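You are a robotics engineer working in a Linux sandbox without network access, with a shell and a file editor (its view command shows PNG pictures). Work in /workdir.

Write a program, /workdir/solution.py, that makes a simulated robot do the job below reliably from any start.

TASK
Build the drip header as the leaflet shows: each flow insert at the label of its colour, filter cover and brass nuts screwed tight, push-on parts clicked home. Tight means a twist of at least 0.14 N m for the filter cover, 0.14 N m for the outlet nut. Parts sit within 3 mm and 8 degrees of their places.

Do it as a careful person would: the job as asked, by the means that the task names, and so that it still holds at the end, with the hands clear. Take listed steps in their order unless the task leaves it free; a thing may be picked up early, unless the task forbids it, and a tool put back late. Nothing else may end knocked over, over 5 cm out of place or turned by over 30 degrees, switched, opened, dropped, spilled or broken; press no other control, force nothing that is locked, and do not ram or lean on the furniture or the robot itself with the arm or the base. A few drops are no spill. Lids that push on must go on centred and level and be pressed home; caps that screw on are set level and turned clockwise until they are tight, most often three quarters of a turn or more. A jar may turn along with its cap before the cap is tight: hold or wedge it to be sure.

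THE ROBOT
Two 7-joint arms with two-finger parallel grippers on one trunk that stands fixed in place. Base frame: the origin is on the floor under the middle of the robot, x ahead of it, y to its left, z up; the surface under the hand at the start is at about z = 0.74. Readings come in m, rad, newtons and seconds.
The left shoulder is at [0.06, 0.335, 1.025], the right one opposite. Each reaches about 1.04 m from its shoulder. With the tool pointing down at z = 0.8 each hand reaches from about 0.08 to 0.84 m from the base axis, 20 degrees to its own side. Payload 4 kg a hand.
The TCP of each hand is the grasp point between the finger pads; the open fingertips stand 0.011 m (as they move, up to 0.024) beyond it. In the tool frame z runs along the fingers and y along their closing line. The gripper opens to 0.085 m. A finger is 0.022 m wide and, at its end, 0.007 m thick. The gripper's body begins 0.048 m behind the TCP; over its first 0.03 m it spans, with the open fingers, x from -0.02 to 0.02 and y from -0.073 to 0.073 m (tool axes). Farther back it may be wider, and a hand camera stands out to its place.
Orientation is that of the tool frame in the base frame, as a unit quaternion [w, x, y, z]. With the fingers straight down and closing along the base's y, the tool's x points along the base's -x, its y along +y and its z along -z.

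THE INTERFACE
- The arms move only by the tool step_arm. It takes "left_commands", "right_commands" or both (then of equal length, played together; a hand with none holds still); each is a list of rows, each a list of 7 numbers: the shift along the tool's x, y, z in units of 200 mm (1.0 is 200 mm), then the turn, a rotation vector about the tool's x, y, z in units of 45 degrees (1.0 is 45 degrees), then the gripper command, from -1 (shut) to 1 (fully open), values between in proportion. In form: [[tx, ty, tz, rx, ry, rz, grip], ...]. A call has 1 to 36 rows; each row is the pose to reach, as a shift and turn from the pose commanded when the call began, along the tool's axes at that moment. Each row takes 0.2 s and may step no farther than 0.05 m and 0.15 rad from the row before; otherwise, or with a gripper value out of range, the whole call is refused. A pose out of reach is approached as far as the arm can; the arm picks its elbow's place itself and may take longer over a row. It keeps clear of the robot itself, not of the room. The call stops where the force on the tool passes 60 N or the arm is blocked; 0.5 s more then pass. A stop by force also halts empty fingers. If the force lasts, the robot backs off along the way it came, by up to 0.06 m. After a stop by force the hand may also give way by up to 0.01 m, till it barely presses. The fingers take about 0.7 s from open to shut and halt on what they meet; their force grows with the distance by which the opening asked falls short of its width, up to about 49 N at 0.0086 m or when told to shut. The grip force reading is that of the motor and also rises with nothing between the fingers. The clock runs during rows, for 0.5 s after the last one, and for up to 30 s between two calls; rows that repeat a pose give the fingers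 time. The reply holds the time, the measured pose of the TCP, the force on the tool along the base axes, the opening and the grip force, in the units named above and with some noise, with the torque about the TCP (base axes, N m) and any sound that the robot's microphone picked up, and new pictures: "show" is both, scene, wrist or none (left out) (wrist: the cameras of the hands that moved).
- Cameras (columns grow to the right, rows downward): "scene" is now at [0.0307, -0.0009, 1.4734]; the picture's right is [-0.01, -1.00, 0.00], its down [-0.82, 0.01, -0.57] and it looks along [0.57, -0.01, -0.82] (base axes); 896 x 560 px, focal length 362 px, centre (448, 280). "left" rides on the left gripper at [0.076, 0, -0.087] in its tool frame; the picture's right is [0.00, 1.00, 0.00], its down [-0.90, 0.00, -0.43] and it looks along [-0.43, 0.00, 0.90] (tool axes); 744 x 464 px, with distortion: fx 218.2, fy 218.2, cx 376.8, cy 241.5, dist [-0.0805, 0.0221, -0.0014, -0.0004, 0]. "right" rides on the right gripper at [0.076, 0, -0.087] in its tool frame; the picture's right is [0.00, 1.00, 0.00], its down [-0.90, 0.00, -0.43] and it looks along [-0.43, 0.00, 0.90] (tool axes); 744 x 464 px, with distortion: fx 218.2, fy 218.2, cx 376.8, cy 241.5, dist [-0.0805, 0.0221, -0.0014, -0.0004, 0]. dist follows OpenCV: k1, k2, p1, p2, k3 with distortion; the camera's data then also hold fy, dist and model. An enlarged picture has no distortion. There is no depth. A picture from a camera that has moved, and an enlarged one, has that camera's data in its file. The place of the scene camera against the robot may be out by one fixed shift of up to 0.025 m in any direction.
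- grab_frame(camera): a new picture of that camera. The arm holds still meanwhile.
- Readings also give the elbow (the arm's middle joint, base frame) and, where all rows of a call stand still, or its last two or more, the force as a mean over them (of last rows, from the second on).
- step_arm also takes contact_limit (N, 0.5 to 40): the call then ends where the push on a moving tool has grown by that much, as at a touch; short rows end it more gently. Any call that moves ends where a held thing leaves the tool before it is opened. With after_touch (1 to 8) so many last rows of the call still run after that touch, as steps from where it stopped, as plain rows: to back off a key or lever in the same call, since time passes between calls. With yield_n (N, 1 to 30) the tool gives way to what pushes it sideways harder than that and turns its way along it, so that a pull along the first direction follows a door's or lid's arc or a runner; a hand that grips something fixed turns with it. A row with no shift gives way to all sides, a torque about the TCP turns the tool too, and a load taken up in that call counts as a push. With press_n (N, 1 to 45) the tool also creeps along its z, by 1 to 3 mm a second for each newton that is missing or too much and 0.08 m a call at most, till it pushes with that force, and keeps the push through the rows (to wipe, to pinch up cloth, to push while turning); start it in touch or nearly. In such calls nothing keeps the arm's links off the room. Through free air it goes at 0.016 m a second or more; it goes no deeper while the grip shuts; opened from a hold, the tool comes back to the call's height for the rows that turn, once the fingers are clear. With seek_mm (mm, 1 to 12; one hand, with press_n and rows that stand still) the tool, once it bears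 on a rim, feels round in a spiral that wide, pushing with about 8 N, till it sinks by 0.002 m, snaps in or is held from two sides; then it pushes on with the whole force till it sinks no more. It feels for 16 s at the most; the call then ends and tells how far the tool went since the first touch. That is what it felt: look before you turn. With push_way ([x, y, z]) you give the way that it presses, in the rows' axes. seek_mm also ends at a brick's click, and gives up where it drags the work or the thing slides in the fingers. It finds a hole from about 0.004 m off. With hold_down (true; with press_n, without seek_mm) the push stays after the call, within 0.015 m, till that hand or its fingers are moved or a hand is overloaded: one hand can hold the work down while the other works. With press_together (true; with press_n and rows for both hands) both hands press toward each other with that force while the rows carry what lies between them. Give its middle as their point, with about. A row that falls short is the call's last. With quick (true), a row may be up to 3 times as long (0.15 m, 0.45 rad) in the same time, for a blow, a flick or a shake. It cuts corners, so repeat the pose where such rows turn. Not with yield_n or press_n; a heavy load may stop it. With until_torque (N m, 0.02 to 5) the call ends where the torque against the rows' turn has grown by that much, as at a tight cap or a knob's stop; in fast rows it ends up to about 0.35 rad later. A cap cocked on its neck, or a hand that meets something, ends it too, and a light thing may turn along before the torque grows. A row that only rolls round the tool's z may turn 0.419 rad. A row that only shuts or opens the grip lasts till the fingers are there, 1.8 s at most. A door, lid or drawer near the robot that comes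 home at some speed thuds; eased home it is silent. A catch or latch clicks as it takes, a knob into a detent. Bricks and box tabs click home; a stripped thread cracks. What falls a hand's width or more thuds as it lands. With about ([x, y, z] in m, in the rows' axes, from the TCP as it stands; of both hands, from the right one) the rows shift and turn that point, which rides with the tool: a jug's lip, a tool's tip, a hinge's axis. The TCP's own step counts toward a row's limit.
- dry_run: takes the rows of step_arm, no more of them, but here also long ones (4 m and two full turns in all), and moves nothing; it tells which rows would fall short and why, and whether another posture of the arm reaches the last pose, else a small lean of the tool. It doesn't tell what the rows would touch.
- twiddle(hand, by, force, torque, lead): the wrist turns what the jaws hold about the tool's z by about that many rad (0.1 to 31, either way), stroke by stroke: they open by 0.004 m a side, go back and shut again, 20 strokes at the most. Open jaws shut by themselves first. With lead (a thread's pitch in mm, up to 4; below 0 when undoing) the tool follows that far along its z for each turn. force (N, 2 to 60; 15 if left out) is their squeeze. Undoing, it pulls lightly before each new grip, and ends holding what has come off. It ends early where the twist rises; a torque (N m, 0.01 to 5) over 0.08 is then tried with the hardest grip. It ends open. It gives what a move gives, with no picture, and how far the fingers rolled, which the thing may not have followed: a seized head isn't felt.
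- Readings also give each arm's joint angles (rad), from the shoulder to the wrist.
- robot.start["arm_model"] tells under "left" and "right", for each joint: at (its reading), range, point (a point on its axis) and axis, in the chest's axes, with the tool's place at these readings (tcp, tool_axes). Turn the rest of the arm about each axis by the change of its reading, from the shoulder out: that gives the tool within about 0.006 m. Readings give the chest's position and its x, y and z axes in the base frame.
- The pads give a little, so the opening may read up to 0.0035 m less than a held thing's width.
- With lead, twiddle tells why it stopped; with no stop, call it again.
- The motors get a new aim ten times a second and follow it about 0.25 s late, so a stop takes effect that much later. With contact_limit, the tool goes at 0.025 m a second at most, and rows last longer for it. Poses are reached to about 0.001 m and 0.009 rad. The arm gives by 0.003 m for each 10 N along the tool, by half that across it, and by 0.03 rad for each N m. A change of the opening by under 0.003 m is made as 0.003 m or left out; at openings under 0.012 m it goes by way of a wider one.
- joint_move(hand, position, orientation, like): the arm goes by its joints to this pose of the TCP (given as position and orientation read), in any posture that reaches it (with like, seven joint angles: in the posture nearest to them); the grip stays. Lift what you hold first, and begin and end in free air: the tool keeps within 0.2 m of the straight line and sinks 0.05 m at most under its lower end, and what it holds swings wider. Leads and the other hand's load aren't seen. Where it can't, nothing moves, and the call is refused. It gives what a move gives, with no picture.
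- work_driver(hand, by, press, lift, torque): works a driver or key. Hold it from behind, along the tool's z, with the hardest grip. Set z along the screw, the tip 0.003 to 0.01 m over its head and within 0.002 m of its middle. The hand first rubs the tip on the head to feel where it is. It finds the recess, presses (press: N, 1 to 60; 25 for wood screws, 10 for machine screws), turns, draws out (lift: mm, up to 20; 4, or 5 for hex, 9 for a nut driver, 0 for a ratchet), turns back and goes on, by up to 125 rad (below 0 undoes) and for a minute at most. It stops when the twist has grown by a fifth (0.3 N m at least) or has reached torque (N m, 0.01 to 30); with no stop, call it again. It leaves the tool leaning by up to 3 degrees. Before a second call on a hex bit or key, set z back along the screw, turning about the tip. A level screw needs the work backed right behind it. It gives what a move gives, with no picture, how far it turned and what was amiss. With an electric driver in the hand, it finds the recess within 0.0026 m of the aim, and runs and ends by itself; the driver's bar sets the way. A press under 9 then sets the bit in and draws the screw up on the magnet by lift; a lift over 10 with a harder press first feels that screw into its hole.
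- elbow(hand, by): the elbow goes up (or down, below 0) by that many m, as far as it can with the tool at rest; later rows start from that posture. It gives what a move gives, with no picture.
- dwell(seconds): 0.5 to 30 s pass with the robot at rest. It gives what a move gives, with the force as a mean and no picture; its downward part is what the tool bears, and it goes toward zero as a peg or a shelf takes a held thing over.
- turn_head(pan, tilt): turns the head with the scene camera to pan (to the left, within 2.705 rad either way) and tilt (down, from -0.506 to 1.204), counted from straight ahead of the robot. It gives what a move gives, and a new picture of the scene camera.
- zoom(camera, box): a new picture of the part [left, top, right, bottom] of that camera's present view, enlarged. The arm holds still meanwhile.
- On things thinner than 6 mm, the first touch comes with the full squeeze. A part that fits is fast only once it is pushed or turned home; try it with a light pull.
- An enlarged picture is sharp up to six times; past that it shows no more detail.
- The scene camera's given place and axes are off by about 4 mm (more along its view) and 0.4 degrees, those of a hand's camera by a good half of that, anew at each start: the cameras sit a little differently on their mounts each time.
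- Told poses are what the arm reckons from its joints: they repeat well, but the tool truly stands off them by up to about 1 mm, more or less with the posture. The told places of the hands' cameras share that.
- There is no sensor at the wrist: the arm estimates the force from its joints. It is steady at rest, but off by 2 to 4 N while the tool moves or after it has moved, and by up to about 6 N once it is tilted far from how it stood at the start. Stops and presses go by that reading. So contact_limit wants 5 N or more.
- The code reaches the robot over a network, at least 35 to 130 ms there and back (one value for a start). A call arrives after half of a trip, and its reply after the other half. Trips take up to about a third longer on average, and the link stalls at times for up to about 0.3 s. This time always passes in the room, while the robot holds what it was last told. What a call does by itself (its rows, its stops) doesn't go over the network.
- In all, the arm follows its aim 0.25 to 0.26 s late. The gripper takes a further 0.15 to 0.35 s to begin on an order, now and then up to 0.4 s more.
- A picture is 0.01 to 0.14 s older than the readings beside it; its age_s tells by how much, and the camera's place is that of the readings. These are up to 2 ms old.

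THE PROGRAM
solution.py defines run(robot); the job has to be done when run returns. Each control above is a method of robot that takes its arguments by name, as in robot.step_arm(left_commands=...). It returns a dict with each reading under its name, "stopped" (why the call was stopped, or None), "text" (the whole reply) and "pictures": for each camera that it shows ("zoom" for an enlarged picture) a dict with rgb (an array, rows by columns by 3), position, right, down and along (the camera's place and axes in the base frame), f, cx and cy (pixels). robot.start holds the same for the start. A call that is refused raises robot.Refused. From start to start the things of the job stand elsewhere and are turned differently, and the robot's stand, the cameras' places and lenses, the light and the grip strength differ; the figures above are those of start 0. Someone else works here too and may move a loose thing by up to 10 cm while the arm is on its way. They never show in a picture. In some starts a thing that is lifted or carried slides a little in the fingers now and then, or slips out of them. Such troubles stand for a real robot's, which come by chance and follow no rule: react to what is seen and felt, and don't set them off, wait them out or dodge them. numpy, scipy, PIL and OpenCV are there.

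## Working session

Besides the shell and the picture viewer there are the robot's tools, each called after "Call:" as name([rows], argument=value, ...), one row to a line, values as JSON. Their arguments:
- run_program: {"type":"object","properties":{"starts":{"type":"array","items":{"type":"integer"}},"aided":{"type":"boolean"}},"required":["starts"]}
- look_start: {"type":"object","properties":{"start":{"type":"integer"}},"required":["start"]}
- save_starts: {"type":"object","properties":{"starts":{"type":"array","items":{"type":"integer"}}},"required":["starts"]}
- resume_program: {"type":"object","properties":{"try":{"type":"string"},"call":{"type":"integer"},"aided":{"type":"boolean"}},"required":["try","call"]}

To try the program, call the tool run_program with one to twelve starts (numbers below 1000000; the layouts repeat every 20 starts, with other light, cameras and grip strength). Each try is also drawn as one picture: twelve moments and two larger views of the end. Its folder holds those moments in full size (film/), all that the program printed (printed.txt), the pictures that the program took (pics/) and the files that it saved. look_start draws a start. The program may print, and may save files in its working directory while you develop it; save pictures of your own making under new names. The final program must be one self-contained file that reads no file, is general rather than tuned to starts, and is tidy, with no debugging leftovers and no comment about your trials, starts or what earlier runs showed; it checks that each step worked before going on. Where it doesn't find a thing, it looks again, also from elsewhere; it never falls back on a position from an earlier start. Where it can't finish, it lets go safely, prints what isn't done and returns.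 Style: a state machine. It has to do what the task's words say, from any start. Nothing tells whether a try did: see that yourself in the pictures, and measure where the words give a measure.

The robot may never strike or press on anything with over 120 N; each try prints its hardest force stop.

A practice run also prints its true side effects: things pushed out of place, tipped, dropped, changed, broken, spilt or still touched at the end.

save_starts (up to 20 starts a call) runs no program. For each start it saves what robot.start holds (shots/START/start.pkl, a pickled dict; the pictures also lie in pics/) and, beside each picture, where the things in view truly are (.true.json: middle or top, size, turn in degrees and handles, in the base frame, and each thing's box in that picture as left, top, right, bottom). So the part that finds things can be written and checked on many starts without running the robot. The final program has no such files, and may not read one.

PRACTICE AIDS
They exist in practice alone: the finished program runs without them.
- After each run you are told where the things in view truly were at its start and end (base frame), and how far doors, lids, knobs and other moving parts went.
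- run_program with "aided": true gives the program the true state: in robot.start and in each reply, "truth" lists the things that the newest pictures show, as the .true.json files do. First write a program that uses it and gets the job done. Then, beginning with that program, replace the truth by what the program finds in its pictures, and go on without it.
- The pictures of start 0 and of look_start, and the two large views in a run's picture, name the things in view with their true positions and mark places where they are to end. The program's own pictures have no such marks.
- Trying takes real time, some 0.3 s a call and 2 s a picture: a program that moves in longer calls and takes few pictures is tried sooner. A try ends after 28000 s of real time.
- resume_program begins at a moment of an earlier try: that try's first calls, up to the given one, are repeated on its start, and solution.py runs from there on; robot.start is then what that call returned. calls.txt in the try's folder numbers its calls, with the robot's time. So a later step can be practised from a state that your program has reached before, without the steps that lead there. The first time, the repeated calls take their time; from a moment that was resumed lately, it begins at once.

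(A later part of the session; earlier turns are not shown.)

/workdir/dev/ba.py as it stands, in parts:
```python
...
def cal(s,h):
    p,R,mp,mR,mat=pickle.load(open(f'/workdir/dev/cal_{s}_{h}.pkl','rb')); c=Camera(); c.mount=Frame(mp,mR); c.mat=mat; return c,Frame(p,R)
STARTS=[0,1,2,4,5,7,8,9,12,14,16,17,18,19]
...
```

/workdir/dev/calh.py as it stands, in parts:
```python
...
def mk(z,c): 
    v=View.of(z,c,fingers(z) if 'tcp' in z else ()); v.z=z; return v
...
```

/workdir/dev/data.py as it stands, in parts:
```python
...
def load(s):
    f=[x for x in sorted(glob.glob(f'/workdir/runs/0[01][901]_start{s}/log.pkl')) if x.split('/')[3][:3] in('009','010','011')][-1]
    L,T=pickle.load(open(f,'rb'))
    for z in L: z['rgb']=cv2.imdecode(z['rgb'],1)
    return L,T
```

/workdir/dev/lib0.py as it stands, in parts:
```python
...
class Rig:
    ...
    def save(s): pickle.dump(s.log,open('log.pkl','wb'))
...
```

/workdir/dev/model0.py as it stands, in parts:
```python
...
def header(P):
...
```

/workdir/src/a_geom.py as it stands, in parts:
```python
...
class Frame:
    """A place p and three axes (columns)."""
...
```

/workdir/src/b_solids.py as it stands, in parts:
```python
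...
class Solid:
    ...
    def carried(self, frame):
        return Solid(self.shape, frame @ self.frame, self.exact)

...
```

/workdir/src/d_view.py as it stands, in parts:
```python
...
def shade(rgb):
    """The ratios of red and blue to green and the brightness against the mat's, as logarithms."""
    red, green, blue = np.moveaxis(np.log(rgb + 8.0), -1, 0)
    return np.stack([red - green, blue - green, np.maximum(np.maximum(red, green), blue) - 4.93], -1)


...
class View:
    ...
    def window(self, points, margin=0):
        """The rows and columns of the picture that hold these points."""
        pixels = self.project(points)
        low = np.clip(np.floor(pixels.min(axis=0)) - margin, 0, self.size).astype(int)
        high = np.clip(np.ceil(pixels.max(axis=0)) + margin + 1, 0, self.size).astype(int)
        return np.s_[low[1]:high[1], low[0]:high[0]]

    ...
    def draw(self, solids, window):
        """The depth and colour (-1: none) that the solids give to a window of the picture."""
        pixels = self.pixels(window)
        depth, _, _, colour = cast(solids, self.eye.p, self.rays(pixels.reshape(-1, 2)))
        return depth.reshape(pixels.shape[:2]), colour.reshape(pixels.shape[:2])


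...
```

View /workdir/dev/s.png

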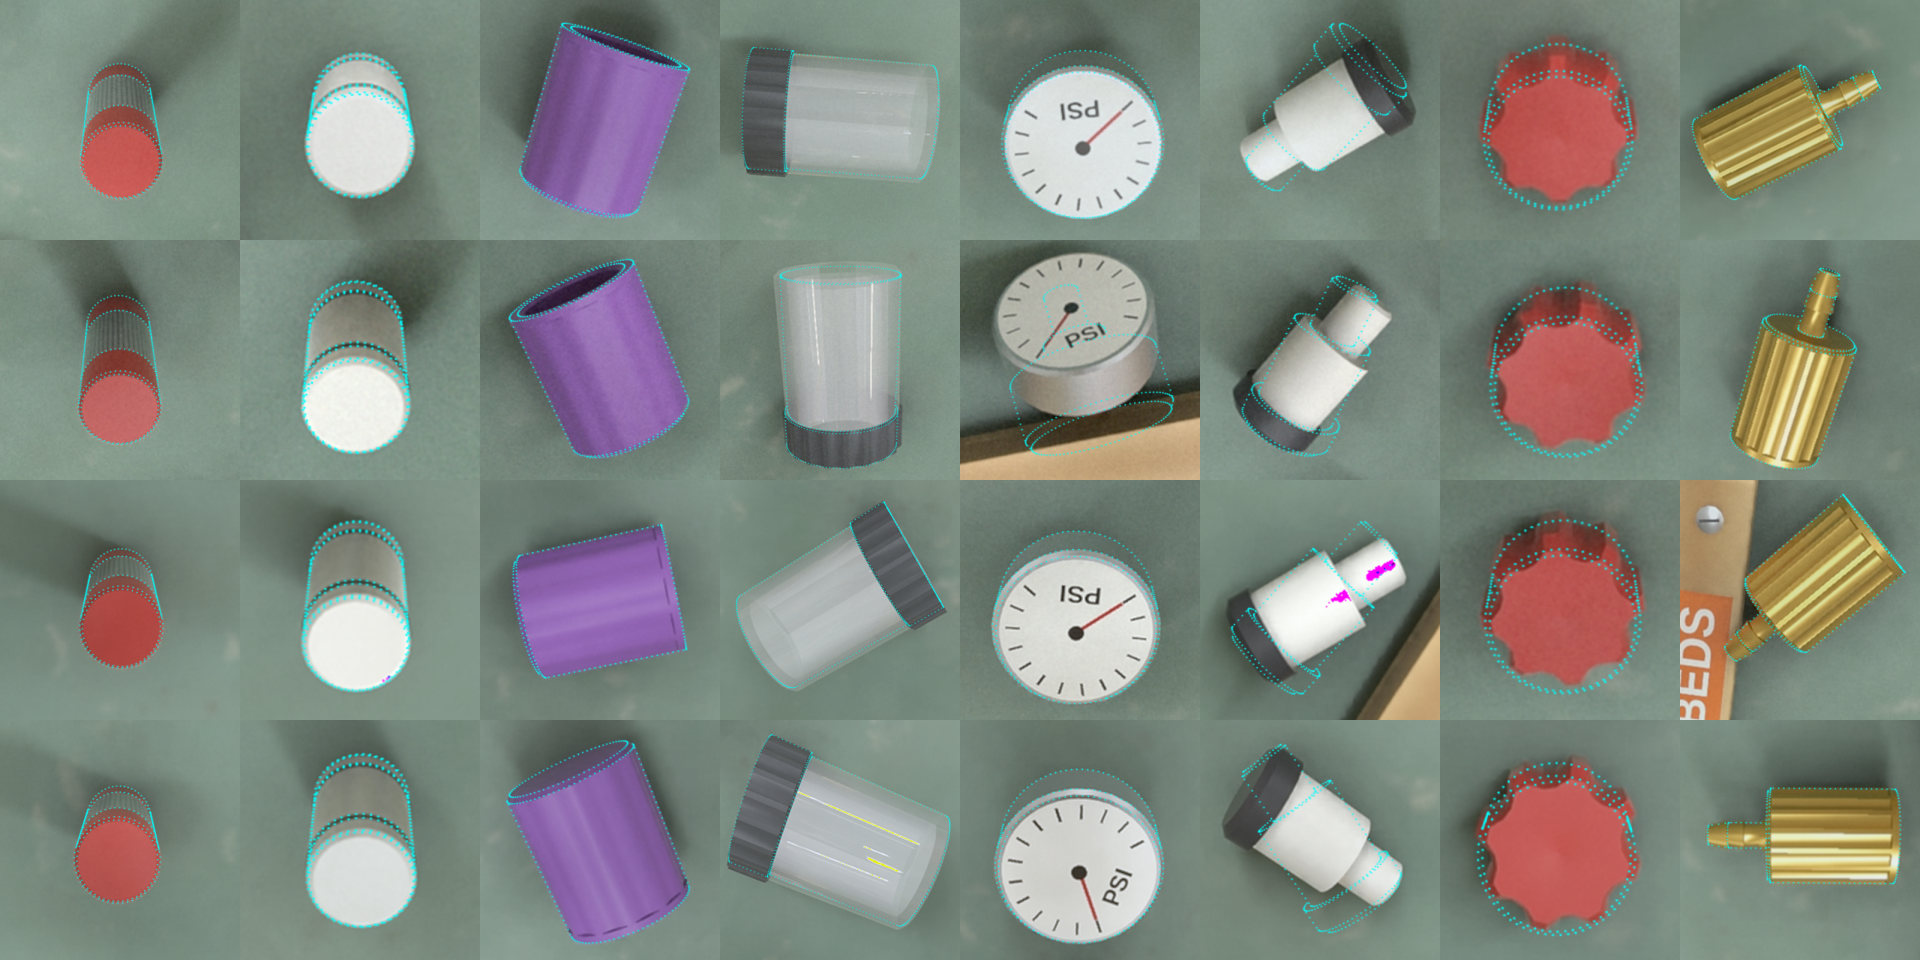

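```bash
cd /workdir/dev; cat > col.py <<'EOF'
from ba import *
PP=pickle.load(open('pp.pkl','rb'));PF=pickle.load(open('pf.pkl','rb'))
PP['valve handwheel']=dict(r=12.5,c=.8,h=17)
rng=np.random.default_rng(0);D={k:[] for k in range(16)}
def gather(v,S,win,nmat=0,only=None):
    d,col=v.draw(S+v.hand,win);sh=shade(v.rgb[win]);hd=v.draw(v.hand,win)[0] if v.hand else d*np.inf
    for k in set(col.ravel()):
        m=cv2.erode(((col==k)&~np.isfinite(hd)).astype(np.uint8),np.ones((5,5)))>0
        if k<0: 
            m&=cv2.erode((col<0).astype(np.uint8),np.ones((7,7)))>0
            if not nmat: continue
        x=sh[m]
        if len(x): D[max(k,0)].append(x[rng.integers(len(x),size=min(len(x)//4+1,150))])
if __name__=='__main__':
  for s in STARTS:
    L,T=load(s);C={h:cal(s,h) for h in HANDS}
    for z in L:
        if z['tag'] in PM and z['tag']!='air vent':
            c,H=C[z['hand']];v=mk(z,c);p,R,q=PF[(s,z['tag'],tuple(z['P']))]
            if q<.35: continue
            S=[x.carried(Frame(p,R)) for x in PM[z['tag']][1](PP[z['tag']])]
            gather(v,S,v.window(S[0].corners,10),H.p[0]-z['P'][0]>.19 or abs(z['P'][1])>.42)
    for z in [z for z in L if z['tag']=='board'][::4]:
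        c,H=C[z['hand']];v=mk(z,c);gather(v,[q.carried(H) for q in header(HP)],np.s_[0:462,0:744])
  D={k:np.vstack(x) for k,x in D.items() if x};pickle.dump(D,open('col.pkl','wb'))
  N='MAT WOOD DARK HOLE DEEP WHITE GLASS GREY STEEL BRASS RED PURPLE BLUE YELLOW GREEN ORANGE'.split()
  cols=[(0,160,120),(230,180,120),(110,110,110),(70,70,160),(150,70,70),(255,255,255),(0,255,255),(170,170,170),(255,120,200),(200,140,0),(255,0,0),(170,60,255),(40,90,255),(255,255,0),(0,255,0),(255,110,0)]
  A=np.zeros((800,900,3),np.uint8);B=np.zeros((800,900,3),np.uint8)
  for k,x in D.items():
    print(N[k],len(x),np.median(x,0).round(2),(np.diff(np.percentile(x,[16,84],axis=0),axis=0)[0]/2).round(2))
    x=x[rng.integers(len(x),size=2500)]
    for im,u,w in((A,400+x[:,0]*280,300-x[:,1]*250),(B,450+(x[:,0]+x[:,1])*700,250-x[:,2]*260)):
        ok=(u>0)&(u<899)&(w>0)&(w<799)
        if im is B: ok&=np.abs(x[:,0]-x[:,1])<.4
        im[w[ok].astype(int),u[ok].astype(int)]=cols[k]
  Image.fromarray(cv2.dilate(np.hstack([A,B]),np.ones((2,2)))).save('s.png')
EOF
time python col.py
```

```text
MAT 9600 [-0.17 -0.12 -0.21] [0.02 0.02 0.14]
WOOD 6300 [ 0.19 -0.36  0.09] [0.03 0.05 0.35]
DARK 8617 [-0.03  0.01 -0.73] [0.05 0.06 0.27]
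HOLE 6197 [-0.05  0.04 -1.6 ] [0.04 0.04 0.42]
DEEP 1005 [ 0.33  0.53 -0.5 ] [0.11 0.78 0.44]
WHITE 9300 [-0.01 -0.05  0.49] [0.02 0.04 0.16]
GLASS 2100 [-0.05 -0.02  0.18] [0.02 0.02 0.11]
GREY 8174 [-0.02 -0.09 -0.07] [0.13 0.13 0.29]
STEEL 1582 [-0.15 -0.09 -0.36] [0.02 0.03 0.15]
BRASS 10267 [ 0.22 -0.81 -0.04] [0.08 0.17 0.4 ]
RED 10350 [ 0.92 -0.06  0.24] [0.13 0.04 0.15]
PURPLE 2100 [0.41 0.65 0.09] [0.04 0.06 0.17]
BLUE 8250 [-0.4   0.49  0.26] [0.21 0.21 0.18]
YELLOW 8400 [ 0.14 -1.05  0.42] [0.03 0.29 0.33]
GREEN 8275 [-0.59 -0.4   0.05] [0.3  0.19 0.26]
ORANGE 6032 [ 0.55 -0.47  0.46] [0.25 0.29 0.17]
real	0m16.834s
user	0m23.673s
sys	0m0.795s
```

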